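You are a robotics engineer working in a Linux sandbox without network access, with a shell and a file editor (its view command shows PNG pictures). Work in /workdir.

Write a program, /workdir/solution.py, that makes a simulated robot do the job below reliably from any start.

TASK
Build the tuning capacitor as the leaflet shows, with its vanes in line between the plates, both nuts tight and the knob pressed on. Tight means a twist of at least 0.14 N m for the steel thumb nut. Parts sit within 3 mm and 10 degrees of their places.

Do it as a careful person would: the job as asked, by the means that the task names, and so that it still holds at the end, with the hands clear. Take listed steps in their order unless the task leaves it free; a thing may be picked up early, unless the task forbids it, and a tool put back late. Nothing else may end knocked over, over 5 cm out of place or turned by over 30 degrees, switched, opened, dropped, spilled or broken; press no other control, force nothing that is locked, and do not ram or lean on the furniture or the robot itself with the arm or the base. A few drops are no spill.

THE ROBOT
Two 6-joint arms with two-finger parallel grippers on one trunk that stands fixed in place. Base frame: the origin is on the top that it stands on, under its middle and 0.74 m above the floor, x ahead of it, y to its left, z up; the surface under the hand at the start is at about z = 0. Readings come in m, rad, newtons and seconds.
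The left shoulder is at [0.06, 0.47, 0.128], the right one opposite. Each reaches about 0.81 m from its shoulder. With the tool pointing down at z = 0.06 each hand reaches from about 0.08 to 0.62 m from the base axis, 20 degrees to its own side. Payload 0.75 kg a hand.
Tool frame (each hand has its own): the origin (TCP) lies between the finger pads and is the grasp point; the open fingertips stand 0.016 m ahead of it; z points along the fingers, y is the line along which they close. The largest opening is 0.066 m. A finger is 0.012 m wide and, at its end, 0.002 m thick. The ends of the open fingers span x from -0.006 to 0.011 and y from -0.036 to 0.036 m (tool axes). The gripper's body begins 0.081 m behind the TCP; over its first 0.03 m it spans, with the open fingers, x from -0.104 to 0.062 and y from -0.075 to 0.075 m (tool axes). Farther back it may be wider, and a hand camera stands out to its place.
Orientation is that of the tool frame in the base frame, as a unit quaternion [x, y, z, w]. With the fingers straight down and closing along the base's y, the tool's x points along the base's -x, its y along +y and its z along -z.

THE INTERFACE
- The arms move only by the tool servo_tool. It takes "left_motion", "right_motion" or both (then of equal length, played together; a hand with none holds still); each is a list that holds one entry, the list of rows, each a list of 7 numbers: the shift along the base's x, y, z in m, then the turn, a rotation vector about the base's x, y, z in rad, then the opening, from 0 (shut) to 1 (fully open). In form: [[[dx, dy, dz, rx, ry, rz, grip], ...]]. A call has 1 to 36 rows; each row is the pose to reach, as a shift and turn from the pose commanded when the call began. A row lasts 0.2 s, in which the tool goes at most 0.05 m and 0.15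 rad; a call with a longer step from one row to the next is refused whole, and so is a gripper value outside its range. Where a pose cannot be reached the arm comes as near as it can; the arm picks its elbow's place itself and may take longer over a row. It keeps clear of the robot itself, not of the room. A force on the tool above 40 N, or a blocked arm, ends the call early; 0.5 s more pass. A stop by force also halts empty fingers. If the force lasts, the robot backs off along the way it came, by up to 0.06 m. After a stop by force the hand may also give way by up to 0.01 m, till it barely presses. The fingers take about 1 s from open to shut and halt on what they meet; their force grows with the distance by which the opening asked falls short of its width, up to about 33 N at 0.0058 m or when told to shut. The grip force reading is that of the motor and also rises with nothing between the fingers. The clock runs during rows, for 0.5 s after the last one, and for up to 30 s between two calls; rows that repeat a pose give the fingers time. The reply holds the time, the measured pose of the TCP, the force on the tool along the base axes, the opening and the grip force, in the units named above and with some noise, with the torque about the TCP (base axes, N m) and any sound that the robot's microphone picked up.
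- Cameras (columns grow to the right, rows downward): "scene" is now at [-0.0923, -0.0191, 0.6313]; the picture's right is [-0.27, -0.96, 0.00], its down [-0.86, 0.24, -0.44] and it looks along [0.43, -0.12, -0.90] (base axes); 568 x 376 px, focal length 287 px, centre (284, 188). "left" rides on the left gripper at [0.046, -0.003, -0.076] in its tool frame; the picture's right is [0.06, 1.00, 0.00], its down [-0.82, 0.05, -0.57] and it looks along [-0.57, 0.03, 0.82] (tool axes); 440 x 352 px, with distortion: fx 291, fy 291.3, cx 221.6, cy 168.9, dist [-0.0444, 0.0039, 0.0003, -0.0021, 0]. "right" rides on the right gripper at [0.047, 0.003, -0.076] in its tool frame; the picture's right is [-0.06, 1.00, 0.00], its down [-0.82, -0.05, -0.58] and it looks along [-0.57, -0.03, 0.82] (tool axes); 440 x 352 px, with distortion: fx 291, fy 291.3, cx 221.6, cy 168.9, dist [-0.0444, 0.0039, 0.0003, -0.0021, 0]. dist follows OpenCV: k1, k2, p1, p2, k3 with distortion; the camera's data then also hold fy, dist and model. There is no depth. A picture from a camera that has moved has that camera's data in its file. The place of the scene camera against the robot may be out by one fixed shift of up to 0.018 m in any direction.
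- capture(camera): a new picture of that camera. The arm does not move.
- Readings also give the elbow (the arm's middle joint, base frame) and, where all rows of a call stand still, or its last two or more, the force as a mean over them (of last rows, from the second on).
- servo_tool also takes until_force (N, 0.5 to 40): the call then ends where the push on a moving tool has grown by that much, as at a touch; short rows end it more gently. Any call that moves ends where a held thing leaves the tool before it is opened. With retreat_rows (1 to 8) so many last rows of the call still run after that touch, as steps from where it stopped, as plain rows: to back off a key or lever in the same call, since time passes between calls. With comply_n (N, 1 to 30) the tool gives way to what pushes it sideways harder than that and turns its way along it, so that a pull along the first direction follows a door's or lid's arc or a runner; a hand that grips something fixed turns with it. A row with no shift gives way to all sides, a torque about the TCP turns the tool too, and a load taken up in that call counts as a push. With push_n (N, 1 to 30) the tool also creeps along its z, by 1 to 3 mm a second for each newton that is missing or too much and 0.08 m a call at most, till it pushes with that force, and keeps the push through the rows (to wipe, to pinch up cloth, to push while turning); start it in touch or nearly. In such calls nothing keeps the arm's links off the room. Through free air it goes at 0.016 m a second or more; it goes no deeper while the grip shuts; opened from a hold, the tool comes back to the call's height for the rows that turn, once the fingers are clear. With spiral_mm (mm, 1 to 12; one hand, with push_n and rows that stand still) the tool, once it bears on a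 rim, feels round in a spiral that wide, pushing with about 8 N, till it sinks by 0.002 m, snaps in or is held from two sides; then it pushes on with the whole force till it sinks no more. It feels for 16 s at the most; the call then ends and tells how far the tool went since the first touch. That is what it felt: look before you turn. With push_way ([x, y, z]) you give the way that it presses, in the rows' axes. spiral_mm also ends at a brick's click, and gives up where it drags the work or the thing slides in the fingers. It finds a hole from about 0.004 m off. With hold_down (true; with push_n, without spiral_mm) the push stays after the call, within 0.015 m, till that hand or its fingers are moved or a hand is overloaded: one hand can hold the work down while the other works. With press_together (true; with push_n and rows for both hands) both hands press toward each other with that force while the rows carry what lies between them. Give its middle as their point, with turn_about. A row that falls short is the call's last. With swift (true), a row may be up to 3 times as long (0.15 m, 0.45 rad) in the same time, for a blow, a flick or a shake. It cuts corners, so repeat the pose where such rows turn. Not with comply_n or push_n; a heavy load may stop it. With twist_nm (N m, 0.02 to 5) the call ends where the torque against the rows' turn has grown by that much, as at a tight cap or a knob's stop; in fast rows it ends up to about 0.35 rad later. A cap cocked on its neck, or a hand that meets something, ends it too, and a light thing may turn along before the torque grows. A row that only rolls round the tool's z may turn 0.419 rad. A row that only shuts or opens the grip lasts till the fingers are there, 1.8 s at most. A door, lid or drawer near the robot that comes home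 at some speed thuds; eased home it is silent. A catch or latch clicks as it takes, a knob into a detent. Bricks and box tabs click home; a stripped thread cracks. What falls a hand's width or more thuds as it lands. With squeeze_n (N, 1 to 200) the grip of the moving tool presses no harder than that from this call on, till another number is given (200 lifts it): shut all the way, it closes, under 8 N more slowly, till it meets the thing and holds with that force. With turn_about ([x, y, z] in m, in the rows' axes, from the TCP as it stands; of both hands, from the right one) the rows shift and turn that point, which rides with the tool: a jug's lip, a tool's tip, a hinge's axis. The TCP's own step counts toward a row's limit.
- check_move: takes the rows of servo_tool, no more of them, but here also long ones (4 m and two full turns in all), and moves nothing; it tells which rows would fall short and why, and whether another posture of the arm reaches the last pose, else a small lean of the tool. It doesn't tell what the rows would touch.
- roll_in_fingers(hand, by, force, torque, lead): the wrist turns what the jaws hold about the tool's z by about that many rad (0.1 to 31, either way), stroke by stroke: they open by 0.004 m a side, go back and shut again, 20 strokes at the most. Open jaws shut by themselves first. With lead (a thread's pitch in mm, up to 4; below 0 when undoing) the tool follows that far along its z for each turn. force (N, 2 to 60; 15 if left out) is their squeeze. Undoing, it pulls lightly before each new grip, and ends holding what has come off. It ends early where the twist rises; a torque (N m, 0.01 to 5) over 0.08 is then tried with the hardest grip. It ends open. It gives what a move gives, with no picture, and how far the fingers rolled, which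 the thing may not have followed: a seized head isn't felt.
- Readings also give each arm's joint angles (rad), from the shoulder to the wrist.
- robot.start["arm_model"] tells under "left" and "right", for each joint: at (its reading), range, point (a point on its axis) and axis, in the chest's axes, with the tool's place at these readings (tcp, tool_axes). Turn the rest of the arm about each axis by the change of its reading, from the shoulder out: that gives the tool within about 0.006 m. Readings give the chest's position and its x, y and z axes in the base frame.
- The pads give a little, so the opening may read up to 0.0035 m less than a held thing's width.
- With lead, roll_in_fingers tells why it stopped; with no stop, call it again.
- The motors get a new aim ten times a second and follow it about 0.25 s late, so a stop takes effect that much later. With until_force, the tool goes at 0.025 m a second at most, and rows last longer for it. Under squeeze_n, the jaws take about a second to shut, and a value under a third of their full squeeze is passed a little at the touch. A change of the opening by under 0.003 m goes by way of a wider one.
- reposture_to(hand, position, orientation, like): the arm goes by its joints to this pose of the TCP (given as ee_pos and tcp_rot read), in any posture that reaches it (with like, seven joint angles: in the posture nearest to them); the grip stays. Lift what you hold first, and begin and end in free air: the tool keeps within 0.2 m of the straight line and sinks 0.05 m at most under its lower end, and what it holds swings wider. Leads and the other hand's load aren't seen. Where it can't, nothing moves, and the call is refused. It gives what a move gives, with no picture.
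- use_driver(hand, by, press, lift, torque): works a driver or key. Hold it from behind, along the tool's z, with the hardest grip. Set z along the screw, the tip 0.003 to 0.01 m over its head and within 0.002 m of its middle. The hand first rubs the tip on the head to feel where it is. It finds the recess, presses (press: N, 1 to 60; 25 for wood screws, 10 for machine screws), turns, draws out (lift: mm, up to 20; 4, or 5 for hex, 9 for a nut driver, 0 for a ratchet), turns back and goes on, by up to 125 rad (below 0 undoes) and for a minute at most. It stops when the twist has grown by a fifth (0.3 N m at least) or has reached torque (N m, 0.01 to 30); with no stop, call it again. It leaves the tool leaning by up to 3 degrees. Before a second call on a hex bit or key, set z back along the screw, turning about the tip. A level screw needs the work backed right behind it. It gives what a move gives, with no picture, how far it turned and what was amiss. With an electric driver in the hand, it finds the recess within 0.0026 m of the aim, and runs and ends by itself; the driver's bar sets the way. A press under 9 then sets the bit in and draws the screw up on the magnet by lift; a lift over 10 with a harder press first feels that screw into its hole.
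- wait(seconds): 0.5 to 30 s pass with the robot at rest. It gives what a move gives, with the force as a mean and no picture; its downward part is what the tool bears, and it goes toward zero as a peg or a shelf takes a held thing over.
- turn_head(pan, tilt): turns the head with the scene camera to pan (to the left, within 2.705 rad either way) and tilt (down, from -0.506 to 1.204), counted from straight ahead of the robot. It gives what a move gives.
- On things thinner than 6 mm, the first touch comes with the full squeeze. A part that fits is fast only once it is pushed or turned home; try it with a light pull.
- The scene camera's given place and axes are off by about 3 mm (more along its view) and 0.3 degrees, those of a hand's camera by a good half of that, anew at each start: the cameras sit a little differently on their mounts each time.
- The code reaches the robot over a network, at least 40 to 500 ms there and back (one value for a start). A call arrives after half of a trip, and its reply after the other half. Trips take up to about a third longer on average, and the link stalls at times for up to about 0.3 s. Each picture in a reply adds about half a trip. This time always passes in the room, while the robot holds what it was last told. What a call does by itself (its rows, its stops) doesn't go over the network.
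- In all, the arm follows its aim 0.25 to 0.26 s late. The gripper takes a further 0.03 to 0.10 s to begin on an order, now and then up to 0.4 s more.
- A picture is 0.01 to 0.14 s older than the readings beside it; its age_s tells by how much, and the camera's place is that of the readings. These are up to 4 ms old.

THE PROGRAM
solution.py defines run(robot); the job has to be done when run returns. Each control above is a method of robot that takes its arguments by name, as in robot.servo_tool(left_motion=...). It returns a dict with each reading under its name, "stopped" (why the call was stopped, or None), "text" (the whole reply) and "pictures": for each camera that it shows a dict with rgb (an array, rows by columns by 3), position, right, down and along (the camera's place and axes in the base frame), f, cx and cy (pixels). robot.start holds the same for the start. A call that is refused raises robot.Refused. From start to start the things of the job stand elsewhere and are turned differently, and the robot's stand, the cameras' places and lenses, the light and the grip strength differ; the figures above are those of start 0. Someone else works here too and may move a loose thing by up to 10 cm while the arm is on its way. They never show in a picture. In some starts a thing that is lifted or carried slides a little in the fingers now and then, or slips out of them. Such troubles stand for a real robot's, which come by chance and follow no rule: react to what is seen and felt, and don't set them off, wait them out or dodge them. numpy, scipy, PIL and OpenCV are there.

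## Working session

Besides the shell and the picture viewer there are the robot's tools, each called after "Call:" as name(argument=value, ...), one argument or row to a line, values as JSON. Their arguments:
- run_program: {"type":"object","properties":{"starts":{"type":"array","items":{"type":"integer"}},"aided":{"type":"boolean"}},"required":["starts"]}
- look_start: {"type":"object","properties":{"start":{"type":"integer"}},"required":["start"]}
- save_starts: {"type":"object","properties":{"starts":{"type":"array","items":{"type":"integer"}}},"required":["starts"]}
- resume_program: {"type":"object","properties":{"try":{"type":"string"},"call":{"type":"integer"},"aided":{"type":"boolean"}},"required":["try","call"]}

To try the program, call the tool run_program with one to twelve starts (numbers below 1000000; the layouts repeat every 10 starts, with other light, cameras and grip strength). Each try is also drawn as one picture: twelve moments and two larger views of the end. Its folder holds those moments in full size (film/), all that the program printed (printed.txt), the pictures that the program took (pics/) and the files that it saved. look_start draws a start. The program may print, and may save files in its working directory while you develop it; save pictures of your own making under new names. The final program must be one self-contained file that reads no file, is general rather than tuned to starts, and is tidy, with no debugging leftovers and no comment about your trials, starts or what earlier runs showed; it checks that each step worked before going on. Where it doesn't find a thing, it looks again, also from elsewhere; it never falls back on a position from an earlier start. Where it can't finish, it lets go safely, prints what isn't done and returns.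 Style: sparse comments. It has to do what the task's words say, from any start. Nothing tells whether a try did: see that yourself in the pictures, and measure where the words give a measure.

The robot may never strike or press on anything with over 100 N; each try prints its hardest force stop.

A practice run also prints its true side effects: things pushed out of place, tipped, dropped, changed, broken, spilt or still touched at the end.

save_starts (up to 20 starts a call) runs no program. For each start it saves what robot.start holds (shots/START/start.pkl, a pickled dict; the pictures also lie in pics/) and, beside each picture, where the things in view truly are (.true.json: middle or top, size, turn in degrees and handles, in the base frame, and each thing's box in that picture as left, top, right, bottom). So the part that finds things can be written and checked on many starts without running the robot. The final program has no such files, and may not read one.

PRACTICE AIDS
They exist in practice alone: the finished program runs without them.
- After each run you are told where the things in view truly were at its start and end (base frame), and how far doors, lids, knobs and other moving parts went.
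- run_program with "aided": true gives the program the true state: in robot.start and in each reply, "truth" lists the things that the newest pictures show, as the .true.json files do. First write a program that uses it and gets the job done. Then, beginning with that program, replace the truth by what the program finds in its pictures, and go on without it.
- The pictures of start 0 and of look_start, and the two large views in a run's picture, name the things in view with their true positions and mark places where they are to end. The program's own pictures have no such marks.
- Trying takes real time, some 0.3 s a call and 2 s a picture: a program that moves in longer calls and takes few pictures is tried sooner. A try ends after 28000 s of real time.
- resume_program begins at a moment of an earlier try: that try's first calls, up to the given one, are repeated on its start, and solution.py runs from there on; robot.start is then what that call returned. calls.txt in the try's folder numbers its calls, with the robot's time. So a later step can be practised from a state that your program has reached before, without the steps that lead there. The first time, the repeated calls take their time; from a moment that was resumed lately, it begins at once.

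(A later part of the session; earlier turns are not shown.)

```bash
cd /workdir; cat src/50_world.py
```

```text
# ---------------------------------------------------------------- calibration

class Calibration:
    """A Kalman filter over both arms' errors and the foot's pose, fed by pictures of the foot."""
    ARM = np.r_[0.015, 0.012, 0.012, 0.04, 0.035, 0.035, 0.015, 0.015, 0.1, [0.8 * MM] * 3, [0.003] * 3]
    LOCAL = spread(0.1, 0.12, 0.04, 0.03)

    def __init__(self, arms, foot):
        self.arms, self.foot = arms, foot
        self.restart()

    def block(self, arm):
        first = 15 * self.arms.index(arm)
        return slice(first, first + 15)

    def restart(self):
        self.P = np.diag(np.r_[self.ARM, self.ARM, np.zeros(6)] ** 2)
        self.P[30:, 30:] = spread(12, 0.3, 0.03, 2)

    def predict(self, view, T):
        """A thing's pose in a hand camera's axes, and how the arm's errors change it."""
        arm = view.arm
        seen = inv(arm.camera(view.q)) @ T
        slope = [log6(inv(seen) @ inv(arm.camera(view.q, arm.errors + d)) @ T) / 1e-5 for d in 1e-5 * np.eye(15)]
        return seen, np.stack(slope, 1)

    def loosened(self, xy, yaw):
        """The covariance with room for the foot to have been pushed."""
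        P = self.P.copy()
        P[30:, 30:] += spread(xy, 0, 0, yaw)
        return P

    def update(self, view, model, rough=False):
        prior, slope = self.predict(view, self.foot)
        J = np.zeros((6, 36))
        J[:, self.block(view.arm)], J[:, 30:] = slope, np.eye(6)
        for P, least_score, least_count in ((self.P, 0.45, 30), (self.loosened(6, 4), 0.62, 70)):
            S = J @ P @ J.T + self.LOCAL
            trials = [np.eye(4)]
            if rough or S[0, 0] + S[1, 1] > (4 * MM) ** 2:
                turns = [spin(angle * DEG) for angle in (0, -4, 4, -8, 8)]
                trials.append(inv(prior) @ search(view, Model(FOOT_BODY, model.blockers), prior, S, 45, turns).T)
            found = search(view, model, prior, S, 6, trials)
            if found.score > least_score and found.count > least_count and found.cost < 60:
                gain = P @ J.T @ np.linalg.inv(S)
                self.correct(view.arm, gain @ log6(inv(prior) @ found.T), P - gain @ (S - found.cov) @ gain.T)
                view.T = view.arm.camera(view.q)
                return True
        return False

    def correct(self, viewer, step, P):
        for arm in self.arms:
            arm.errors = arm.errors + step[self.block(arm)]
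        self.foot, self.P = self.foot @ exp6(step[30:]), P
        self.P[self.block(viewer), self.block(viewer)] += np.diag((0.003 * self.ARM) ** 2)


# ---------------------------------------------------------------- the bench, and getting about over it

class Item:
    """A part with its pose and that pose's covariance."""

    def __init__(self, kind, T, cov=None, score=0.0):
        self.kind, self.T, self.cov, self.score = kind, T, cov, score

    @property
    def place(self):
        return act(self.T, self.kind.middle)[:2]

    def solids(self):
        return self.kind.model.at(self.T)

    def covers(self, point, margin):
        hull = cv2.convexHull(np.float32(act(self.T, self.kind.standing.corners())[:, :2]))
        return cv2.pointPolygonTest(hull, (float(point[0]), float(point[1])), True) > -margin

    def matches(self, other, within):
        return self.kind.upright is other.kind.upright and np.linalg.norm(self.place - other.place) < within


class Bench:
    """Knows where things stand and moves the hands over them."""
    CEILING = 0.152
    GLANCES = [(0, 0, 0), (-0.055, 0, 0), (0, 0, 0.7), (0, 0, -0.7), (-0.02, 0.04, 0), (-0.02, -0.04, 0),
               (0, 0, 1.5), (0, 0, -1.5)]

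    def __init__(self, robot):
        self.robot = robot
        self.arms = [Arm(robot, 'left'), Arm(robot, 'right')]
        self.items, self.built, self.fixtures = [], [], MAST.at(np.eye(4))
        self.board = self.calibration = None
        self.todo = seats()

    @property
    def foot(self):
        return self.calibration.foot

    def stack(self):
        """The solids of the parts that have been put on, in the foot's axes."""
        return [solid for item in self.built for solid in item.solids()]

    def assembly(self):
        return [(s, self.foot @ T) for s, T in FOOT.standing.solids + self.stack()]

    def room(self, without=None):
        loose = [s for item in self.items if item is not without for s in item.solids()]
        return Room(BOARD.model.at(self.board) + self.assembly() + self.fixtures + loose)

    def beyond_board(self, points):
        local = (np.atleast_2d(points)[:, :2] - self.board[:2, 3]) @ self.board[:2, :2]
        return (np.abs(local) - BOARD.model.corners()[:, :2].max(0)).max(1)

    def grounds(self, point, margin=0.0):
        """The heights of what may be under this point."""
        out = self.beyond_board(point)[0]
        return [z for z, possible in ((BOARD.height, out < margin), (0.0, out >= -margin)) if possible]

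    def lifted(self, arm, tool):
        points = hand_shape(66)[0]
        if arm.held:
            points = np.vstack([points, act(arm.held.T, arm.held.kind.model.corners())])
        return shift(z=max(0.0, self.CEILING - act(tool, points)[:, 2].min())) @ tool

    def way(self, arm, goal):
        stops = [self.lifted(arm, arm.tool()), self.lifted(arm, goal), goal]
        return [T for T, before in zip(stops, [arm.tool()] + stops)
                if T is goal or np.abs(gap(before, T)).max() > 3 * MM]

    def go(self, arm, *goals, **options):
        arrived = arm.move(*goals, **options)
        if arm.held and arm.width < arm.held.kind.width - 6 * MM:
            raise Trouble(f'the {arm.held.kind.name} slipped out of the fingers')
        if not arrived:
            raise Trouble(f'the {arm.side} arm did not arrive: {arm.reply["stopped"] or "it fell short"}')

    def park(self, arm):
        side = np.sign(arm.shoulder[1])
        goal = pointing_down(arm.shoulder[0] + 0.17, arm.shoulder[1] - 0.09 * side, 0.25, -0.5 * side)
        if apart(arm.tool(), goal) > 0.03 or arm.tool()[2, 3] < 0.22:
            self.go(arm, *self.way(arm, self.lifted(arm, goal)))

    def make_way(self, arm):
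        self.park(self.arms[1 - self.arms.index(arm)])

    def travel(self, arm, goal, **options):
        """Goes to a pose over the top of everything, with the other arm out of the way."""
        self.make_way(arm)
        self.go(arm, *self.way(arm, goal), **options)

    def possible(self, arm, goal):
        """Whether the arm can travel to a pose; the other arm is parked for the test."""
        try:
            path = arm.route(self.way(arm, goal))
        except Trouble:
            return False
        self.make_way(arm)
        return arm.can(path)

    def glances(self, arm, place, back, yaw=None):
        """Pictures of a place from above everything, each taken from elsewhere."""
        toward = place - arm.shoulder[:2]
        for heading in [yaw] * (yaw is not None) + [np.arctan2(toward[1], toward[0])]:
            for farther, aside, turn_by in self.GLANCES:
                goal = self.lifted(arm, pointing_down(*place, 0, heading + turn_by) @ shift(back + farther, aside))
                if self.room().clearance(goal, FULL_OPEN) > 0.008 and self.possible(arm, goal):
                    self.travel(arm, goal, grip=FULL_OPEN, rest=2 * (arm.width < 0.06))
                    yield arm.look()


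# ---------------------------------------------------------------- finding things

class Finder(Bench):
    """Finds the foot, the board, the leaflet and the loose parts."""
    KINDS = [PLATE, END_PLATE, VANE, KNOB, SHAFT, SLEEVE, NUT]
    TIPPED = [pose(turn([a * DEG, b * DEG, 0])) for a, b in ((0, 0), (0, 11), (0, -11), (0, 22), (0, -22), (7, 0), (-7, 0))]

    def __init__(self, robot):
        super().__init__(robot)
        self.eye = self.plan_view = None
        self.homes, self.misses = [], []

    def overview(self):
        for arm in self.arms:
            self.park(arm)
        return View(self.robot.capture(camera='scene')['pictures']['scene'])

    def locate(self, view, model, yaws, z, centres, step, least):
        """The pose of a large thing that stands near one of these centres, or None."""
        rows = np.vstack([scan(view, model, yaws, z, centre, 0.25, step) for centre in centres])
        fits = [fit(view, model, inv(view.T) @ shift(x, y, z) @ spin(yaw), spread(6, 6, 0.4, 3))
                for _, x, y, yaw in rows[np.argsort(-rows[:, 0])[:5]]]
        found = max(fits, key=lambda found: found.score * found.count / (found.count + 40))
        T = view.T @ found.T
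        return shift(T[0, 3], T[1, 3], z) @ spin(yaw_of(T)) if found.score > least else None

    def find_foot(self):
        centres = [(x, y) for x in (0.15, 0.4) for y in (-0.25, 0, 0.25)]
        for pan, tilt in ((-0.15, 1.15), (0.35, 1.0), (-0.6, 1.0)):
            self.robot.turn_head(pan=pan, tilt=tilt)
            foot = self.locate(self.overview(), FOOT.standing, FOOT.yaws(5 * MM), BOARD.height, centres, 3 * MM, 0.7)
            if foot is not None:
                return foot
        raise Stuck('the foot is nowhere to be seen')

    def calibrate(self):
        for arm in self.arms:
            self.park(arm)
            for turn_by in (0.0, 0.7, 0.7, -2.1, -0.7):
                if turn_by or arm.width < 0.06:
                    self.go(arm, arm.tool() @ spin(turn_by), grip=FULL_OPEN, rest=4)
                if arm.find_fingers(arm.look()):
                    break
            else:
                raise Stuck(f'the {arm.side} camera does not show the fingers')
        self.calibration = Calibration(self.arms, self.find_foot())
        views = []
        for arm in self.arms:
            toward = self.foot[:2, 3] - arm.shoulder[:2]
            heading, side = np.arctan2(toward[1], toward[0]), np.sign(arm.shoulder[1])
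            for yaw, back, z, lean in ((0.3, 0.09, 0.2, 0), (1.3, 0.07, 0.17, 0), (-1.3, 0.08, 0.17, 0),
                                       (-0.2, 0.15, 0.175, 0.35), (0, 0.045, 0.165, 0)):
                for nearer in np.arange(0, 0.4, 0.02):
                    goal = pointing_down(*(self.foot[:2, 3] - nearer * toward), z, heading + side * yaw)
                    goal = goal @ shift(back) @ pitch(-lean)
                    if arm.joints(goal) is not None and arm.joints(goal)[2] > 0.7:
                        self.travel(arm, goal)
                        views.append(arm.look())
                        self.calibration.update(views[-1], FOOT.standing, rough=True)
                        break
        self.calibration.restart()
        good = [view.arm for view in views if self.calibration.update(view, FOOT.standing)]
        if any(good.count(arm) < 3 for arm in self.arms):
            raise Stuck('the hand cameras do not show the foot well enough')
        return views

    def prepare(self):
        """Calibrates the arms and cameras on the foot, and takes stock."""
        views, view = self.calibrate(), self.overview()
        found = search(view, FOOT.standing, inv(view.T) @ self.foot, spread(12, 10, 0.15, 0.7), 14)
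        self.eye = view.T = self.foot @ inv(found.T) if found.score > 0.5 else view.T
        self.find_furniture(view)
        for arm in self.arms:
            arm.balance = self.white_balance([view for view in views if view.arm is arm])
        self.survey(view)
        self.homes = [Item(item.kind, item.T) for item in self.items]

    def find_furniture(self, view):
        prior = inv(view.T) @ self.foot @ shift(z=-BOARD.height)
        found = search(view, BOARD.model, prior, spread(40, 0.5, 0.1, 3), 30, [spin(a * DEG) for a in (0, -4, 4, 90)])
        if found.score < 0.5:
            raise Stuck('the board under the foot is not to be seen')
        T = view.T @ found.T
        self.board = shift(T[0, 3], T[1, 3]) @ spin(yaw_of(T))
        behind = [self.board[:2, 3] + (0.27, y) for y in (-0.12, 0.12)]
        leaflet = self.locate(view, LEAFLET.model, np.arange(-20, 21) * DEG, 0.0, behind, 4 * MM, 0.55)
        if leaflet is not None:
            self.fixtures += LEAFLET.model.at(leaflet)

    def white_balance(self, views):
        """Colour gains that make the board grey."""
        grid = np.stack(np.meshgrid(*[np.linspace(-0.95, 0.95, 40)] * 2, [1.0]), -1).reshape(-1, 3)
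        points = act(self.board, grid * BOARD.model.corners().max(0))
        points = points[np.linalg.norm(points[:, :2] - self.foot[:2, 3], axis=1) > 0.11]
        colours = np.vstack([view.sample(uv[None])[0][view.sees(uv)] for view in views for uv in [view.project(points)]])
        shares = np.median(colours / colours.mean(1, keepdims=True).clip(1), 0)
        return np.float32(1 / shares)

    def foot_model(self):
        return FOOT.standing.behind(self.stack())

    def scene(self):
        """A picture of the scene camera; a foot that it shows to have moved is found anew."""
        view, model = self.overview(), self.foot_model()
        view.T = self.eye
        if fit(view, model, inv(view.T) @ self.foot, spread(1, 1, 0.1, 0.5)).score < 0.6:
            foot = self.locate(view, model, FOOT.yaws(5 * MM), BOARD.height, [self.foot[:2, 3]], 3 * MM, 0.65)
            if foot is not None:
                self.calibration.foot, self.calibration.P = foot, self.calibration.loosened(4, 2)
        return view

    def tiles(self, view, kind, centre, radius):
        """Middles and sizes of the squares in which to look for a part."""
        if kind.tint:
            places = blobs(view, kind.tint, 0.018, *((200, 900) if kind is SHAFT else (20, 500)))
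            if kind is SHAFT:
                places = places + 9 * MM * unit((places - view.T[:3, 3]) * [1, 1, 0])
            return [(p[:2], 0.024) for p in places if np.linalg.norm(p[:2] - centre) < radius]
        count = int(2 * radius / 0.15) + 1
        size = 2 * radius / count
        offsets = (np.arange(count) + 0.5) * size - radius
        return [(centre + (x, y), size) for x in offsets for y in offsets]

    def spot(self, view, kind, centre, radius):
        """Parts of one kind that a picture shows within a circle, the likeliest first."""
        far = view.T[2, 3] > 0.45
        found, margin = [], 0.2 if self.homes else 0.13
        for form in [kind] + ([LYING[kind]] if kind in LYING and not far else []):
            step = (2.5 if form.flat else 1.5) * MM * (1 if far else 0.65)
            for place, size in self.tiles(view, form, centre, radius):
                rim = np.c_[ring(*place, size / 3, 8), np.full(8, 0.015)]
                if self.beyond_board(rim).min() > margin or not view.sees(view.project(rim)).any():
                    continue
                if far and kind.tint:
                    found.append(self.guess(view, kind, place))
                    continue
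                for ground in self.grounds(place, size / 2):
                    for z in ground + np.array(kind.raised[:1] if far else kind.raised):
                        for merit, x, y, yaw in scan(view, form.standing, form.yaws(1.6 * step), z, place, size, step):
                            if merit > 0.28 and ground in self.grounds(np.array([x, y]), 8 * MM):
                                found += [self.judge(view, form, shift(x, y, z) @ spin(yaw + other))
                                          for other in np.arange(4 if form.period == np.pi else 1) * np.pi / 2]
        kept = []
        for item in sorted(found, key=lambda item: -item.score):
            if item.score > (0.85 if far else 0.5) and self.beyond_board(item.place)[0] < margin:
                if not any(item.matches(other, 0.65 * kind.width + 3 * MM) for other in kept):
                    kept.append(item)
        return kept

    def guess(self, view, kind, place):
        """A part of which only a patch of colour shows."""
        z = self.grounds(place)[0]
        if kind is not SHAFT:
            place = view.on_level(view.project(np.r_[place, 0.018]), z + kind.height / 2)[0]
        return Item(kind, shift(place[0], place[1], z), spread(4, 1, 0.2, 0.1), 0.9)

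    def judge(self, view, kind, T):
        """Fits a part that rests level, or else one that has come down on something."""
        model, prior = kind.standing.behind(self.fixtures, T), inv(view.T) @ T
        cov = spread(3, 1.2, 1.0 if kind is SHAFT else 0.25, 8 if kind.period else 0.1)
        found = fit(view, model, prior, cov, reaches=(2, 1.5, 1.5) if view.T[2, 3] > 0.45 else (3, 2, 1.5, 1.5))
        if kind.flat and self.homes and 0.35 < found.score < 0.85:
            tipped = search(view, model, prior, spread(4, 6, 10, 8), 5, self.TIPPED)
            lowest = act(view.T @ tipped.T, kind.model.corners())[:, 2].min()
            if tipped.score > found.score + 0.12 and tilt_of(view.T @ tipped.T) < 35 * DEG and lowest > -8 * MM:
                found = tipped
        score = found.score * min(1, found.count / max(1, len(shown_edges(kind.standing, found.T))) / 0.6)
        if kind is VANE:
            uv = view.px(act(found.T, np.c_[ring(0.024, 0, 0.011, 12) * [1, 2], np.zeros(12)]))
            copper = has_tint(view, view.sample(uv[None]), COPPER)[0][view.sees(uv)]
            score = min(1, score * (0.6 + 0.55 * copper.sum() / max(1, len(copper))))
        return Item(kind, view.T @ found.T, found.cov, score)

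    def confirm(self, view, item, eye):
        """The part as a second picture shows it, which also tells how high it lies; or None."""
        ray = np.r_[unit(act(inv(item.T), eye)), 0, 0, 0]
        cov = item.cov + (8 * MM) ** 2 * np.outer(ray, ray) + spread(0.5, 0.5, 0.3, 0.3)
        found = search(view, item.kind.standing.behind(self.assembly(), item.T), inv(view.T) @ item.T, cov, 8)
        T = view.T @ found.T
        if found.score < 0.5 or not -0.011 < T[2, 3] < 0.05:
            return None
        levels = [ground + raised for ground in self.grounds(item.place, 0.012) for raised in item.kind.raised]
        level = min(levels, key=lambda z: abs(z - T[2, 3]))
        if abs(level - T[2, 3]) > 6.5 * MM or tilt_of(T) > 3 * DEG:
            return Item(item.kind, T, found.cov + spread(0.5, 1, 0.2, 0.1), found.score)
        return self.judge(view, item.kind, shift(*view.on_level(view.project(T[:3, 3]), level)[0]) @ spin(yaw_of(T)))

    def sighted(self, view, kind, centre, radius):
        """Parts of one kind in a picture, but for those that would lie within something else."""
        view.hide_solids(self.assembly() + [(s, T) for s, T in self.fixtures if kind is not SHAFT or s is not HOLDER], 2)
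        others = [Item(FOOT, self.foot)] + [item for item in self.items if item.kind.upright is not kind]
        return [item for item in self.spot(view, kind, centre, radius)
                if kind.flat and item.score > 0.8 or not any(other.covers(item.place, 2 * MM) for other in others)]

    def note(self, found):
        self.items = [item for item in self.items if not any(item.matches(new, 0.012) for new in found)] + found

    def survey(self, view=None):
        """Takes stock of the loose parts with the scene camera."""
        view = self.plan_view = view or self.scene()
        view.balance = self.white_balance([view])
        known, self.items = self.items, []
        for kind in self.KINDS:
            if any(seat.kind is kind for seat in self.todo):
                self.items += self.sighted(view, kind, self.board[:2, 3], 0.45)
        self.items += [item for item in known if not any(item.matches(new, 0.02) for new in self.items)]

    def seek(self, kind, place):
        """Looks round a place with the nearer hand's camera."""
        for arm in sorted(self.arms, key=lambda arm: np.linalg.norm(place - arm.shoulder[:2])):
            for view in self.glances(arm, place, 0.07):
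                self.note(self.sighted(view, kind, place, 0.11))
                return

    def comb(self, kind, around):
        """Searches the bench for a part, yielding after each look."""
        yield self.survey()
        grid = [self.board[:2, 3] + (x, y) for x in np.linspace(-0.2, 0.16, 4) for y in np.linspace(-0.33, 0.33, 6)]
        for place in sorted(grid + [around], key=lambda place: np.linalg.norm(place - around)):
            yield self.seek(kind, place)
        raise Stuck(f'no {kind.name} is to be found where it can be taken')

    def resting_places(self, item):
        """Where a part can be set down: rows of its middle's place, the height there and its yaw, if that matters."""
        others = [other for other in self.items if other is not item] + [Item(FOOT, self.foot)]
        homes = [home for home in self.homes if home.kind is item.kind and item.kind.flat
                 and not any(other.covers(home.place, 0.01) for other in others)]
        for home in sorted(homes, key=lambda home: np.linalg.norm(home.place - item.place)):
            yield home.place, home.T[2, 3], yaw_of(home.T)
        view, reach = self.plan_view, item.kind.radius + 0.018
        edges = np.max(view.edge_maps(), 0)
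        patch = np.vstack([ring(0, 0, r, 16) for r in np.linspace(0.003, reach, 8)])
        places = []
        for x in np.arange(-0.12, 0.121, 0.015):
            for y in np.arange(-0.25, 0.251, 0.015):
                place = act(self.board, [x, y, BOARD.height])
                uv = view.project(np.c_[patch, np.zeros(len(patch))] + place)
                if self.beyond_board(place)[0] < -reach and view.sees(uv).all():
                    if not any(other.covers(place, reach) for other in others):
                        u, v = np.rint(uv).astype(int).T + 80
                        busy = np.mean(edges[v, u] > 0.3)
                        places.append((10 * busy + np.linalg.norm(place - item.T[:3, 3]), place))
        for _, place in sorted(places, key=lambda row: row[0])[:200:4]:
            yield place[:2], BOARD.height, None
```

```bash
cd /workdir; cat src/60_skills.py
```

```text
# ---------------------------------------------------------------- taking parts up and setting them down

def lean_of(tool):
    """How far the fingers point toward where the camera looks."""
    return np.arctan2(-tool[2, 0], -tool[2, 2])


def leans(tool):
    return abs(lean_of(tool)) > 12 * DEG


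class Handler(Finder):
    """Chooses grips, picks parts up and watches them in the fingers."""
    STEADY = spread(0.3, 0.15, 0.3, 0.6)
    SLIDING = spread((1.5, 0.3), 4, (1, 5), 1)

    def __init__(self, robot):
        super().__init__(robot)
        self.failed = []

    def opening(self, kind):
        return min(FULL_OPEN, kind.width + (10 if kind.flat else 9) * MM)

    def hand_cost(self, arm, tool, width, room):
        """How awkward a pose of the hand is; None where it cannot be taken."""
        clearance = room.clearance(tool, width)
        if clearance < 0.8 * MM or arm.joints(shift(z=0.025) @ tool) is None:
            return None
        joints = [arm.joints(tool), arm.passing(self.lifted(arm, shift(z=0.02) @ tool))]
        if any(q is None for q in joints):
            return None
        corners = act(tool, hand_shape(round(width / MM))[0])
        inward = np.linalg.norm(corners[:-8, :2] - arm.shoulder[:2], axis=1).min()
        if inward < 0.085:
            return None
        overhang = max(0.0, self.beyond_board(corners[corners[:, 2] < 0.2]).max(initial=0))
        overhang *= 1 + 4 * abs(lean_of(tool))
        stretched = sum(max(0.0, 0.8 - min(q[k] for q in joints)) for k in (2, 4))
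        twisted = max(0.0, abs(joints[0][5]) - 2.2)
        cramped = 0.5 * max(0.0, 5 - clearance / MM) + max(0.0, 0.12 - inward) / 0.003
        return cramped + overhang / 0.03 + 5 * stretched + 3 * twisted

    def put_poses(self, arm, seat, in_tool, room):
        """Ways to hold a part over its seat: rows of cost, the seat's pose and the height of letting go."""
        options = []
        for T in [] if seat.stop and leans(inv(in_tool)) else seat.turns():
            for rise in (1 * MM, 4 * MM, 7 * MM):
                tool = self.foot @ shift(z=rise) @ T @ inv(in_tool)
                key = (arm.side, *(tool[:3] * 400).round().ravel())
                if key not in room.known:
                    room.known[key] = self.hand_cost(arm, tool, seat.kind.width + 6 * MM, room)
                if room.known[key] is not None:
                    askew = abs(wrap(yaw_of(inv(self.foot) @ tool @ DOWN)))
                    options.append((room.known[key] + 0.8 * askew + rise / 0.005, T, max(seat.stop, T[2, 3] + rise)))
        return sorted(options, key=lambda option: option[0])

    def clutter(self, view, item, tool):
        """How much the picture shows of other things where the fingertips would land."""
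        half = self.opening(item.kind) / 2
        pad = [(x * MM, side * (half + y * MM), 0.0165) for x in range(-5, 11) for y in range(-2, 6) for side in (1, -1)]
        uv = view.project(act(tool, pad))
        own = cv2.convexHull(np.float32(view.project(act(item.T, item.kind.standing.corners()))))
        uv = uv[view.sees(uv) & [cv2.pointPolygonTest(own, tuple(p), True) < -2.5 for p in uv.tolist()]]
        u, v = np.rint(uv).astype(int).T + 80
        return 8 * np.max([m[v, u] for m in view.edge_maps()], 0).clip(0.25).sum() / len(pad) - 2 * len(uv) / len(pad)

    def grips(self, item, arms, room, view=None):
        """Rows of cost, arm and grip (in the part's axes) for the ways to take hold of a part."""
        kind, options = item.kind, []
        for grip in kind.grips:
            penalty = 5 * (kind is kind.upright and leans(grip))
            if penalty and any(cost < penalty for cost, _, _ in options):
                continue
            tips = act(item.T @ grip, hand_shape(round(self.opening(kind) / MM))[0])
            tips = tips[tips[:, 2] < tips[:, 2].min() + 0.012]
            depth = max(self.grounds(tip, 4 * MM)[0] - tip[2] for tip in tips)
            grip = shift(z=np.clip(depth + 1.2 * MM, 0, 6.5 * MM)) @ grip
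            tool = item.T @ grip
            failures = sum(np.all(np.abs(gap(tool, T)) < [0.006] * 3 + [0.4] * 3) for T in self.failed)
            for arm in arms if failures < 2 else ():
                cost = self.hand_cost(arm, tool, self.opening(kind), room)
                if cost is not None:
                    cost += 0.3 * abs(arm.joints(tool)[5] - (arm.q[5] if view else 0)) + (arm.side == 'left')
                    if view is not None and not kind.flat:
                        cost += 3 * self.clutter(view, item, tool)
                    options.append((cost + penalty + 4 * failures, arm, grip))
        return options

    def best(self, item, options):
        for _, arm, grip in sorted(options, key=lambda option: option[0])[:16]:
            if self.possible(arm, item.T @ grip):
                return arm, grip
        return None

    def plan(self, item, seat, arms, view=None):
        """The best arm and grip for taking a part straight to its seat, or None."""
        if item.kind not in (seat.kind, LYING[SHAFT]):
            return None
        room, options = self.room(item), []
        for cost, arm, grip in self.grips(item, arms, room, view):
            puts = self.put_poses(arm, seat, inv(grip) @ item.kind.rest, room)
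            if puts:
                options.append((cost + puts[0][0], arm, grip))
        return self.best(item, options)

    def put_lean(self, item, grip):
        """The lean at which a part taken with this grip is set down, and what it then lacks of standing upright."""
        lean = lean_of(grip)
        if item.kind is item.kind.upright:
            return lean, 0.0
        put = 0.0 if abs(lean) < 0.1 else -35 * DEG if lean > 0 else 50 * DEG
        return put, np.pi / 2 - abs(lean - put)

    def plan_relay(self, item, arms, view=None):
        """The best arm and grip for setting a part down elsewhere, upright if that can be."""
        if item.kind.upright is SHAFT:
            return None
        return self.best(item, [(cost + 6 * self.put_lean(item, grip)[1], arm, grip)
                                for cost, arm, grip in self.grips(item, arms, self.room(item), view)])

    def clear_height(self, poses, width, room):
        """The least rise at which the hand can pass through these poses."""
        between = [pose(A[:3, :3], A[:3, 3] + t * (B - A)[:3, 3])
                   for A, B in zip(poses, poses[1:]) for t in np.linspace(0, 1, 5)]
        for rise in np.arange(0, 0.12, 0.008):
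            if min(room.clearance(shift(z=rise) @ T, width) for T in between) > 7 * MM:
                return rise
        return None

    def refine(self, view, item, doubt):
        item.cov = item.cov + spread(doubt, 0.8 * doubt, 0.1, 0.1)
        model = item.kind.standing.behind(self.assembly(), item.T)
        found = search(view, model, inv(view.T) @ item.T, item.cov, 6)
        if found.score > 0.42:
            item.T, item.cov = view.T @ found.T, found.cov
        return found.score > 0.42

    def approach(self, arm, item, grip):
        """Looks at a part from two places above; returns it as they show it, with the last picture."""
        self.items.remove(item)
        seen = eye = None
        for view in islice(self.glances(arm, item.place, 0.06 + item.kind.radius / 3, yaw_of(item.T @ grip @ DOWN)), 3):
            found = seen and self.confirm(view, seen, eye)
            if found:
                self.note([found])
                return found, view
            seen = min(self.sighted(view, item.kind.upright, item.T[:2, 3], 0.035), default=None,
                       key=lambda seen: np.linalg.norm(seen.place - item.place) / 0.05 - seen.score)
            eye = view.T[:3, 3]
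        self.misses.append(item)
        return None, None

    def hover_over(self, arm, item, grip):
        """Measures a part from two places near by and ends above it; returns whether it is still there."""
        kind, room = item.kind, self.room(item)
        above = shift(z=kind.height + 0.012 - act(grip, hand_shape(66)[0])[:, 2].min()) @ grip
        for back in (0.015, 0.0) if kind.flat else (-0.022, 0.022, 0.0):
            near = above @ shift(back)
            rise = self.clear_height([item.T @ near, item.T @ above], FULL_OPEN, room)
            if rise is not None and self.possible(arm, shift(z=rise) @ item.T @ near):
                self.travel(arm, shift(z=rise) @ item.T @ near, grip=FULL_OPEN)
                if not self.refine(arm.look(), item, 0.25 + 2 * abs(lean_of(grip))):
                    return False
                self.go(arm, shift(z=rise) @ item.T @ above)
                return self.refine(arm.look(), item, 0.25)
        self.travel(arm, self.lifted(arm, item.T @ above), grip=self.opening(kind))
        return True

    def grasp(self, arm, item, grip):
        """Closes the fingers on a part and lifts it."""
        if not self.hover_over(arm, item, grip):
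            return False
        kind, tips, tool = item.kind, [TIPS[:3, 3]], item.T @ grip
        overlap = kind.height - act(grip, hand_shape(66)[0])[:, 2].min()
        over = shift(z=0.03 if kind is SHAFT else overlap + 0.004) @ tool
        if arm.tool()[2, 3] - over[2, 3] > 0.012:
            self.go(arm, arm.tool(), grip=self.opening(kind), rest=2)
        self.go(arm, over, grip=self.opening(kind), rest=2)
        arm.settle(over, tips, 1.0 * MM)
        for _ in range(2):
            self.go(arm, tool, speed=0.08, contact=overlap < 2.5 * MM)
            short = arm.tool()[2, 3] - tool[2, 3] > 4.5 * MM
            if not short or arm.push > 9:
                break
        if short:
            return False
        if overlap < 2.5 * MM:
            self.go(arm, shift(z=-3.5 * MM) @ tool, speed=0.03, contact=True)
        else:
            arm.settle(tool, tips, 1.2 * MM, 3)
        if not self.close_on(arm, item, grip):
            return False
        self.items.remove(item)
        if kind is SHAFT:
            self.fixtures.append((HOLDER, item.T))
            self.go(arm, shift(z=0.035) @ arm.tool(), speed=0.08)
        self.go(arm, self.lifted(arm, arm.tool()))
        return True

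    def close_on(self, arm, item, grip):
        arm.jaws(0, squeeze_n=200)
        if abs(arm.width + 1.5 * MM - item.kind.width) > 3.5 * MM:
            return False
        arm.held = Item(item.kind, inv(arm.tool()) @ item.T)
        arm.held.T[1, 3] = inv(grip)[1, 3]
        arm.held.origin = item.T
        self.regard(arm, spread(0.8, 0.25, 0.5, 2 if item.kind.period else 0.1))
        return True

    def regard(self, arm, cov=STEADY):
        """Looks how the part lies in the fingers; returns the picture with that part masked."""
        view, held = arm.look(), arm.held
        prior = arm.hand @ held.T
        rods = [(s, T) for s, T in self.assembly() if s in RODS or s in dict(SHAFT.model.solids)]
        model = held.kind.model.behind(rods, view.T @ prior)
        found = search(view, model, prior, cov, 2)
        pads = inv(held.T) @ TIPS @ shift(z=-4 * MM)
        sliding = adjoint(pads) @ self.SLIDING @ adjoint(pads).T + self.STEADY
        angles = (0, -2.5, 2.5, -5, 5, -8, 8, -12, 12) if held.kind.flat or held.kind is SHAFT else (0,)
        slid = search(view, model, prior, sliding, 30, [pads @ pitch(a * DEG) @ inv(pads) for a in angles], 4)
        points = shown_edges(model, prior)[:, :3]
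        moved = np.linalg.norm(view.px(act(slid.T, points)) - view.px(act(prior, points)), axis=1)
        if moved.max(initial=0) > 3 and slid.score > 0.45 and slid.merit > found.merit + 0.06:
            found = slid
        held.T, held.score = inv(arm.hand) @ found.T, found.score
        view.hide_solids(held.kind.model.at(view.T @ found.T), 3)
        held.view = view
        return view

    def let_go(self, arm, width):
        arm.jaws(width)
        arm.held = None
        self.go(arm, self.lifted(arm, arm.tool()))

    def set_down(self, arm, tool):
        held = arm.held
        self.travel(arm, shift(z=0.025) @ tool)
        self.go(arm, shift(z=0.006) @ tool, speed=0.08)
        arm.settle(shift(z=0.006) @ tool, [TIPS[:3, 3]], 1.5 * MM, 3)
        self.go(arm, tool, speed=0.03, contact=True)
        self.let_go(arm, self.opening(held.kind))

    def relay(self, arm, item, grip, seat):
        """Sets the held part down where it can be taken for its seat."""
        room, lean, held = self.room(), self.put_lean(item, grip)[0], arm.held
        hand = hand_shape(round(self.opening(held.kind) / MM))[0]
        for place, level, heading in self.resting_places(item):
            options = []
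            for yaw in np.arange(24) * 15 * DEG:
                tool = pointing_down(0, 0, 0, yaw, lean)
                if heading is not None:
                    tool = spin(wrap(heading - yaw_of(tool @ held.T), np.pi)) @ tool
                lowest = act(tool @ held.T, held.kind.model.corners())[:, 2].min() - level
                lowest = min(lowest, act(tool, hand)[:, 2].min() - MM - self.grounds(place)[0])
                tool = shift(*(place - act(tool @ held.T, held.kind.middle)[:2]), -lowest) @ tool
                cost = self.hand_cost(arm, tool, self.opening(held.kind), room)
                if cost is not None and not any(np.abs(tool - other).max() < 0.05 for _, other in options):
                    options.append((cost + 0.3 * np.abs(arm.joints(tool) - arm.q).sum(), tool))
            for _, tool in sorted(options, key=lambda option: option[0])[:6 if seat.kind.period else 1]:
                T = shift(*place, level) @ spin(yaw_of(tool @ held.T)) @ shift(*-seat.kind.middle[:2])
                moved = Item(seat.kind, T, spread(4, 1, 0.2, 0.1), 1.0)
                if self.possible(arm, tool) and self.plan(moved, seat, self.arms):
                    self.set_down(arm, tool)
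                    self.items.append(moved)
                    return
        raise Trouble(f'there is no room to set the {seat.kind.name} down')

    def choose(self, seat):
        """A part for this seat, with the arm and the grip that suit it; one that may lie on others goes first."""
        def missed(item):
            return sum(item.matches(miss, 0.012) for miss in self.misses)

        def doubt(item):
            off_board = np.clip(self.beyond_board(item.place)[0] / 0.01, 0, 1) + (self.beyond_board(item.place)[0] > 0.13)
            return 3 * missed(item) + off_board - round(item.score, 1) - np.sign(seat.T[1, 3]) * item.place[1]

        items = sorted((item for item in self.items if item.kind.upright is seat.kind and missed(item) < 2), key=doubt)
        strays = [item for item in items if item.kind.flat and not any(item.matches(home, 0.015) for home in self.homes)]
        for group in (strays, items):
            for planner in (lambda item: self.plan(item, seat, self.arms), lambda item: self.plan_relay(item, self.arms)):
                for item in group:
                    choice = planner(item)
                    if choice:
                        return (item, *choice)
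        return None

    def pick(self, seat):
        """Takes up a part for this seat; returns the arm that holds it."""
        last, looks = self.foot[:2, 3], None
        for _ in range(12):
            while (chosen := self.choose(seat)) is None:
                looks = looks or self.comb(seat.kind, last)
                next(looks)
            item, arm, grip = chosen
            last = item.place
            item, view = self.approach(arm, item, grip)
            if item is not None:
                direct = self.plan(item, seat, [arm], view) or self.plan(item, seat, self.arms)
                choice = direct or self.plan_relay(item, [arm], view) or self.plan_relay(item, self.arms)
                if choice is None:
                    self.misses.append(item)
                    continue
                arm, grip = choice
                if self.grasp(arm, item, grip):
                    if direct:
                        held = arm.held
                        held.kind, held.T, held.origin = seat.kind, held.T @ held.kind.rest, item.T @ held.kind.rest
                        return arm
                    self.relay(arm, item, grip, seat)
                    continue
                self.failed.append(item.T @ grip)
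                self.items.remove(item)
                self.let_go(arm, max(arm.width, self.opening(seat.kind)))
            self.survey()
        raise Stuck(f'no {seat.kind.name} could be picked up')
```

```bash
cd /workdir; cat src/70_build.py
```

```text
# ---------------------------------------------------------------- building

class Builder(Handler):
    """Puts each part into its seat and checks it there."""
    NUDGES = [(0, 0, 0), (0, 0, 0), (1, 0, 4), (-1, 0, -4), (0, 1, 8), (0, -1, -8),
              (1.5, 1.5, 13), (-1.5, -1.5, -13), (1.5, -1.5, 19), (-1.5, 1.5, -19)]
    STROKE = 2.5
    TIGHT, ENOUGH = 0.21, 0.17

    def holding_at(self, arm, place, z):
        """The tool's pose that has the held part at this height over its place."""
        return self.foot @ shift(z=z - place[2, 3]) @ place @ inv(arm.held.T)

    def height(self, arm, seat):
        return act(inv(self.foot) @ arm.tool() @ arm.held.T, seat.holes)[:, 2].max()

    def way_in(self, arm, seat):
        options = self.put_poses(arm, seat, arm.held.T, self.room())
        if not options:
            raise Trouble(f'the {seat.kind.name} lies askew in the fingers')
        return options[0][1:]

    def sight_posts(self, arm, seat):
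        """Measures the foot from a place near the seat from which the held part hides little of it."""
        goal = self.lifted(arm, self.holding_at(arm, self.way_in(arm, seat)[0], seat.entries[0] + 0.022))
        model, mask = self.foot_model(), arm.held.view

        def shown(tool):
            T = arm.hand @ inv(tool) @ self.foot
            E = shown_edges(model, T)
            seen = across(mask, T, E)[2]
            return min(seen.sum(), 100) + 2 * min(30, (seen & (E[:, 2] > 0.08)).sum()) - apart(tool, goal) / 0.002

        places = [goal] + [shift(x, y) @ goal for r in (0.03, 0.05) for x, y in ring(0, 0, r, 8)]
        for tool in islice((T for T in sorted(places, key=shown, reverse=True) if self.possible(arm, T)), 3):
            self.travel(arm, tool)
            if self.calibration.update(self.regard(arm), model):
                return True
        return False

    def hover(self, arm, seat):
        """Brings the held part over its rods; returns its place and the height at which to let go."""
        if not self.sight_posts(arm, seat):
            self.scene()
            if not self.sight_posts(arm, seat):
                raise Trouble('the foot is not to be seen where it stood')
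        place, end = self.way_in(arm, seat)
        goal = self.holding_at(arm, place, seat.entries[0] + 0.011)
        self.go(arm, *self.way(arm, goal), speed=0.15)
        self.calibration.update(self.regard(arm), self.foot_model())
        return place, end

    def lower(self, arm, seat, place, end):
        """Lowers the held part step by step; where it catches, it is raised and tried a little aside."""
        top, stride = seat.entries[0], 0.014 if len(seat.holes) > 1 else 0.022
        z, nudge = min(top + 0.003, self.height(arm, seat)), 0
        for _ in range(30):
            if z <= end:
                return
            x, y, yaw = self.NUDGES[nudge]
            nudged = place @ shift(x * MM, y * MM) @ spin(yaw * DEG * (seat.kind is VANE and z < top))
            if z > top:
                arm.settle(self.holding_at(arm, nudged, z), act(arm.held.T, seat.holes), 0.5 * MM, 5)
            ahead = [entry - 0.007 if z < entry + 0.005 else entry + 0.003 for entry in seat.entries if entry < z]
            target = max([end, z - stride] + ahead)
            self.go(arm, self.holding_at(arm, nudged, target), speed=0.05, contact=True)
            self.regard(arm)
            z = self.height(arm, seat)
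            if z - target < (3 if arm.push > 11 else 6.2) * MM:
                z, nudge = target, 0
                continue
            nudge += 1
            if nudge == len(self.NUDGES):
                break
            z = top + 0.003 if z > top - 0.003 else z + 0.003
            self.go(arm, self.holding_at(arm, place, z), speed=0.05, contact=True)
            self.calibration.update(self.regard(arm), self.foot_model())
        raise Trouble(f'the {seat.kind.name} does not go down')

    def grip_nut(self, arm, seat, place):
        """Opens, turns the wrist back and takes the nut squarely; returns how high it stands over its seat."""
        arm.jaws(self.opening(NUT))
        arm.held = None
        arm.roll(-self.STROKE - arm.wrist)
        found = self.find_on_rods(arm.look(), seat, place, 0.33)
        if found is None:
            raise Trouble('the nut is not to be seen on its post')
        goal = self.foot @ pointing_down(*place[:2, 3], found[2, 3] + 0.022, yaw_of(inv(self.foot) @ arm.tool() @ DOWN))
        arm.settle(goal, [(0, 0, 0.012)], 0.7 * MM, 4)
        arm.jaws(0, squeeze_n=200)
        if arm.width < NUT.width - 4.5 * MM:
            raise Trouble('the fingers missed the nut')
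        return found[2, 3] - place[2, 3]

    def tighten(self, arm, friction):
        """Turns the seated nut on in small steps; returns the most twist that it took, less the wrist's friction."""
        start, twists, most = arm.tool()[:3, 3], [0.0, 0.0], 0.0
        while most < self.TIGHT and arm.wrist < 2.9 and len(twists) < 42:
            arm.roll(0.035)
            twists.append(arm.twist - friction)
            slid = np.linalg.norm(arm.tool()[:3, 3] - start) > 3 * MM
            if slid or len(twists) > 12 and np.mean(twists[-8:]) < 0.03:
                break
            most = max(most, np.mean(twists[-3:]))
        return most

    def screw(self, arm, seat, place):
        """Runs the nut down stroke by stroke, bearing on it as far as the grip allows so that the foot stays put."""
        idle, twists = [0.06], []
        for _ in range(22):
            rise = self.grip_nut(arm, seat, place)
            light = np.clip(0.6 * (arm.squeeze - 14), 2, 12)
            arm.bear(10 if rise > 3 * MM else min(10, light))
            if arm.roll(self.STROKE - arm.wrist, step=0.155, twist_nm=0.08):
                idle.append(arm.twist)
            elif rise < 2.5 * MM:
                arm.bear(light)
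                twists.append(self.tighten(arm, max(0.04, np.median(idle))))
            arm.bear(0)
            if max(twists, default=0) >= (self.TIGHT if len(twists) < 4 else self.ENOUGH):
                return
        raise Trouble('the nut does not come tight')

    def press(self, arm):
        """Presses the knob harder and harder till it snaps on."""
        arm.held.origin = None
        for force in (8, 11, 14, 17, 20, 24, 28):
            arm.bear(force)
            if arm.reply.get('heard'):
                break
        arm.bear(10)
        arm.bear(0)

    def find_on_rods(self, view, seat, place, least=0.5):
        """The part's pose on its rods, in the foot's axes, as this picture shows it; or None."""
        self.calibration.update(view, self.foot_model().behind(seat.kind.model.at(place)))

        def trial(z, yaw=0.0):
            T = shift(z=z) @ place @ spin(yaw)
            model = seat.kind.model.behind(Model(RODS).solids + self.stack(), T)
            cov = spread(0.4, 1.5, 1.0, 4 if seat.kind.period else 0.1)
            return z, fit(view, model, inv(view.T) @ self.foot @ T, cov, reaches=(3, 2, 1.5))

        trials = [trial(z) for z in np.arange(0, seat.entries[0] - place[2, 3] + 0.002, 0.003)]
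        if seat.kind is VANE:
            z = max(trials, key=lambda row: row[1].merit)[0]
            trials += [trial(z, yaw * DEG) for yaw in range(-42, 43, 6)]
        found = max(trials, key=lambda row: row[1].merit)[1]
        return inv(self.foot) @ view.T @ found.T if found.score > least and found.count > 15 else None

    def inspect(self, arm, seat, place):
        """Looks for the part on its rods, from several sides if need be."""
        for view in islice(self.glances(arm, (self.foot @ place)[:2, 3], 0.055, yaw_of(arm.tool() @ DOWN)), 6):
            found = self.find_on_rods(view, seat, place)
            if found is not None:
                return found
        return None

    def regrip(self, arm, seat, found):
        """Takes hold again of a part that is on its rods; returns the arm."""
        item = Item(seat.kind, self.foot @ found)
        choice = self.plan(item, seat, [arm]) or self.plan(item, seat, self.arms)
        if not choice:
            raise Trouble(f'the {seat.kind.name} hangs out of reach')
        arm, grip = choice
        over = shift(z=0.02) @ item.T @ grip
        self.travel(arm, over, grip=self.opening(seat.kind))
        arm.settle(over, [TIPS[:3, 3]], 1.0 * MM)
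        self.go(arm, item.T @ grip, speed=0.06)
        arm.settle(item.T @ grip, [TIPS[:3, 3]], 0.8 * MM, 3)
        if not self.close_on(arm, item, grip):
            raise Trouble(f'the {seat.kind.name} could not be taken hold of')
        arm.held.origin = None
        return arm

    def unload(self):
        """Gets both hands empty and clear; a loose part is put back where it was taken."""
        for arm in self.arms:
            held = arm.held
            if held and held.origin is not None and arm.width > held.kind.width - 6 * MM:
                try:
                    self.go(arm, self.lifted(arm, arm.tool()), speed=0.08)
                    self.regard(arm)
                    self.set_down(arm, held.origin @ inv(held.T))
                except Trouble as trouble:
                    print(trouble)
            if arm.held or arm.tool()[2, 3] < self.CEILING:
                self.let_go(arm, max(arm.width, held.kind.width if held else 0) + 8 * MM)

    def install(self, seat):
        """Takes a part to its seat, and after a mishap goes on with what is found; returns the arm."""
        arm, place, found = self.arms[1], seat.T, None
        for _ in range(6):
            done, on_rods = False, found is not None
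            try:
                if on_rods:
                    arm, end = self.regrip(arm, seat, found), max(seat.stop, place[2, 3] + MM)
                else:
                    arm = self.pick(seat)
                    place, end = self.hover(arm, seat)
                on_rods = True
                self.lower(arm, seat, place, end)
                if seat.kind is NUT:
                    self.screw(arm, seat, place)
                if seat.kind is KNOB:
                    self.press(arm)
                self.let_go(arm, seat.kind.width + 8 * MM)
                done = True
            except Trouble as trouble:
                print(trouble)
                arm = next((other for other in self.arms if other.held), arm)
            last = arm.tool()[:2, 3]
            self.unload()
            self.calibration.P = self.calibration.loosened(*((1, 0.7) if seat.stop else (0.15, 0.1)))
            found = self.inspect(arm, seat, place) if on_rods else None
            if found is None:
                self.survey()
                self.seek(seat.kind, last)
            elif found[2, 3] < place[2, 3] + 2.5 * MM and (done or not seat.stop):
                self.built.append(Item(seat.kind, place))
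                return arm
        raise Stuck(f'the {seat.kind.name} does not stay in its place')

    def vane_angle(self, view):
        """How far the vanes are turned out from between the plates, or None if the picture does not show it."""
        axle = shift(BUSH[0] * MM, BUSH[1] * MM)
        discs = [item.solids()[0] for item in self.built if item.kind is VANE]
        model = Model([(s, shift(z=T[2, 3])) for s, T in discs])
        rest = [(s, T) for s, T in self.stack() if s is not discs[0][0]]
        fits = [fit(view, model.behind(rest, T), inv(view.T) @ self.foot @ T, spread(0.5, 0.5, 0.2, 3), reaches=(3, 2, 1.5))
                for T in (axle @ spin(angle * DEG) for angle in range(-44, 45, 4))]
        found = max(fits, key=lambda found: found.merit)
        return yaw_of(inv(self.foot) @ view.T @ found.T) if found.score > 0.65 and found.count > 15 else None

    def look_at_vanes(self, arm, knob):
        for view in self.glances(arm, (self.foot @ knob.T)[:2, 3], 0.06, yaw_of(self.foot)):
            self.calibration.update(view, self.foot_model())
            angle = self.vane_angle(view)
            if angle is not None:
                return angle
        raise Stuck('the vanes are not to be seen between the plates')

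    def line_up(self, arm, knob):
        """Turns the vanes by the knob till they lie between the plates."""
        for tolerance in (3, 4, 6):
            angle = self.look_at_vanes(arm, knob)
            if abs(angle) < tolerance * DEG:
                return
            arm = self.regrip(arm, knob, knob.T)
            for _ in range(4):
                arm.roll(angle, step=0.1)
                angle = self.vane_angle(self.regard(arm)) or 0.0
                if abs(angle) < DEG or abs(arm.wrist + angle) > self.STROKE:
                    break
            self.let_go(arm, KNOB.width + 8 * MM)
        if abs(self.look_at_vanes(arm, knob)) > 8 * DEG:
            raise Stuck('the vanes do not stay in line')

    def build(self):
        self.prepare()
        while self.todo:
            seat = self.todo[0]
            arm = self.install(seat)
            self.todo.pop(0)
            self.items = [item for item in self.items if any(item.kind.upright is later.kind for later in self.todo)]
        self.line_up(arm, seat)

    def withdraw(self):
        self.unload()
        for arm in self.arms:
            self.park(arm)


def run(robot):
    builder = Builder(robot)
    try:
        builder.build()
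        print('The capacitor is built.')
    except Exception as trouble:
        missing = ', '.join(seat.kind.name for seat in builder.todo) or 'lining up the vanes'
        print(f'Stopped because {trouble}. Not done: {missing}.')
    try:
        builder.withdraw()
    except (Trouble, robot.Refused) as trouble:
        print(f'The hands are not parked because {trouble}.')
```

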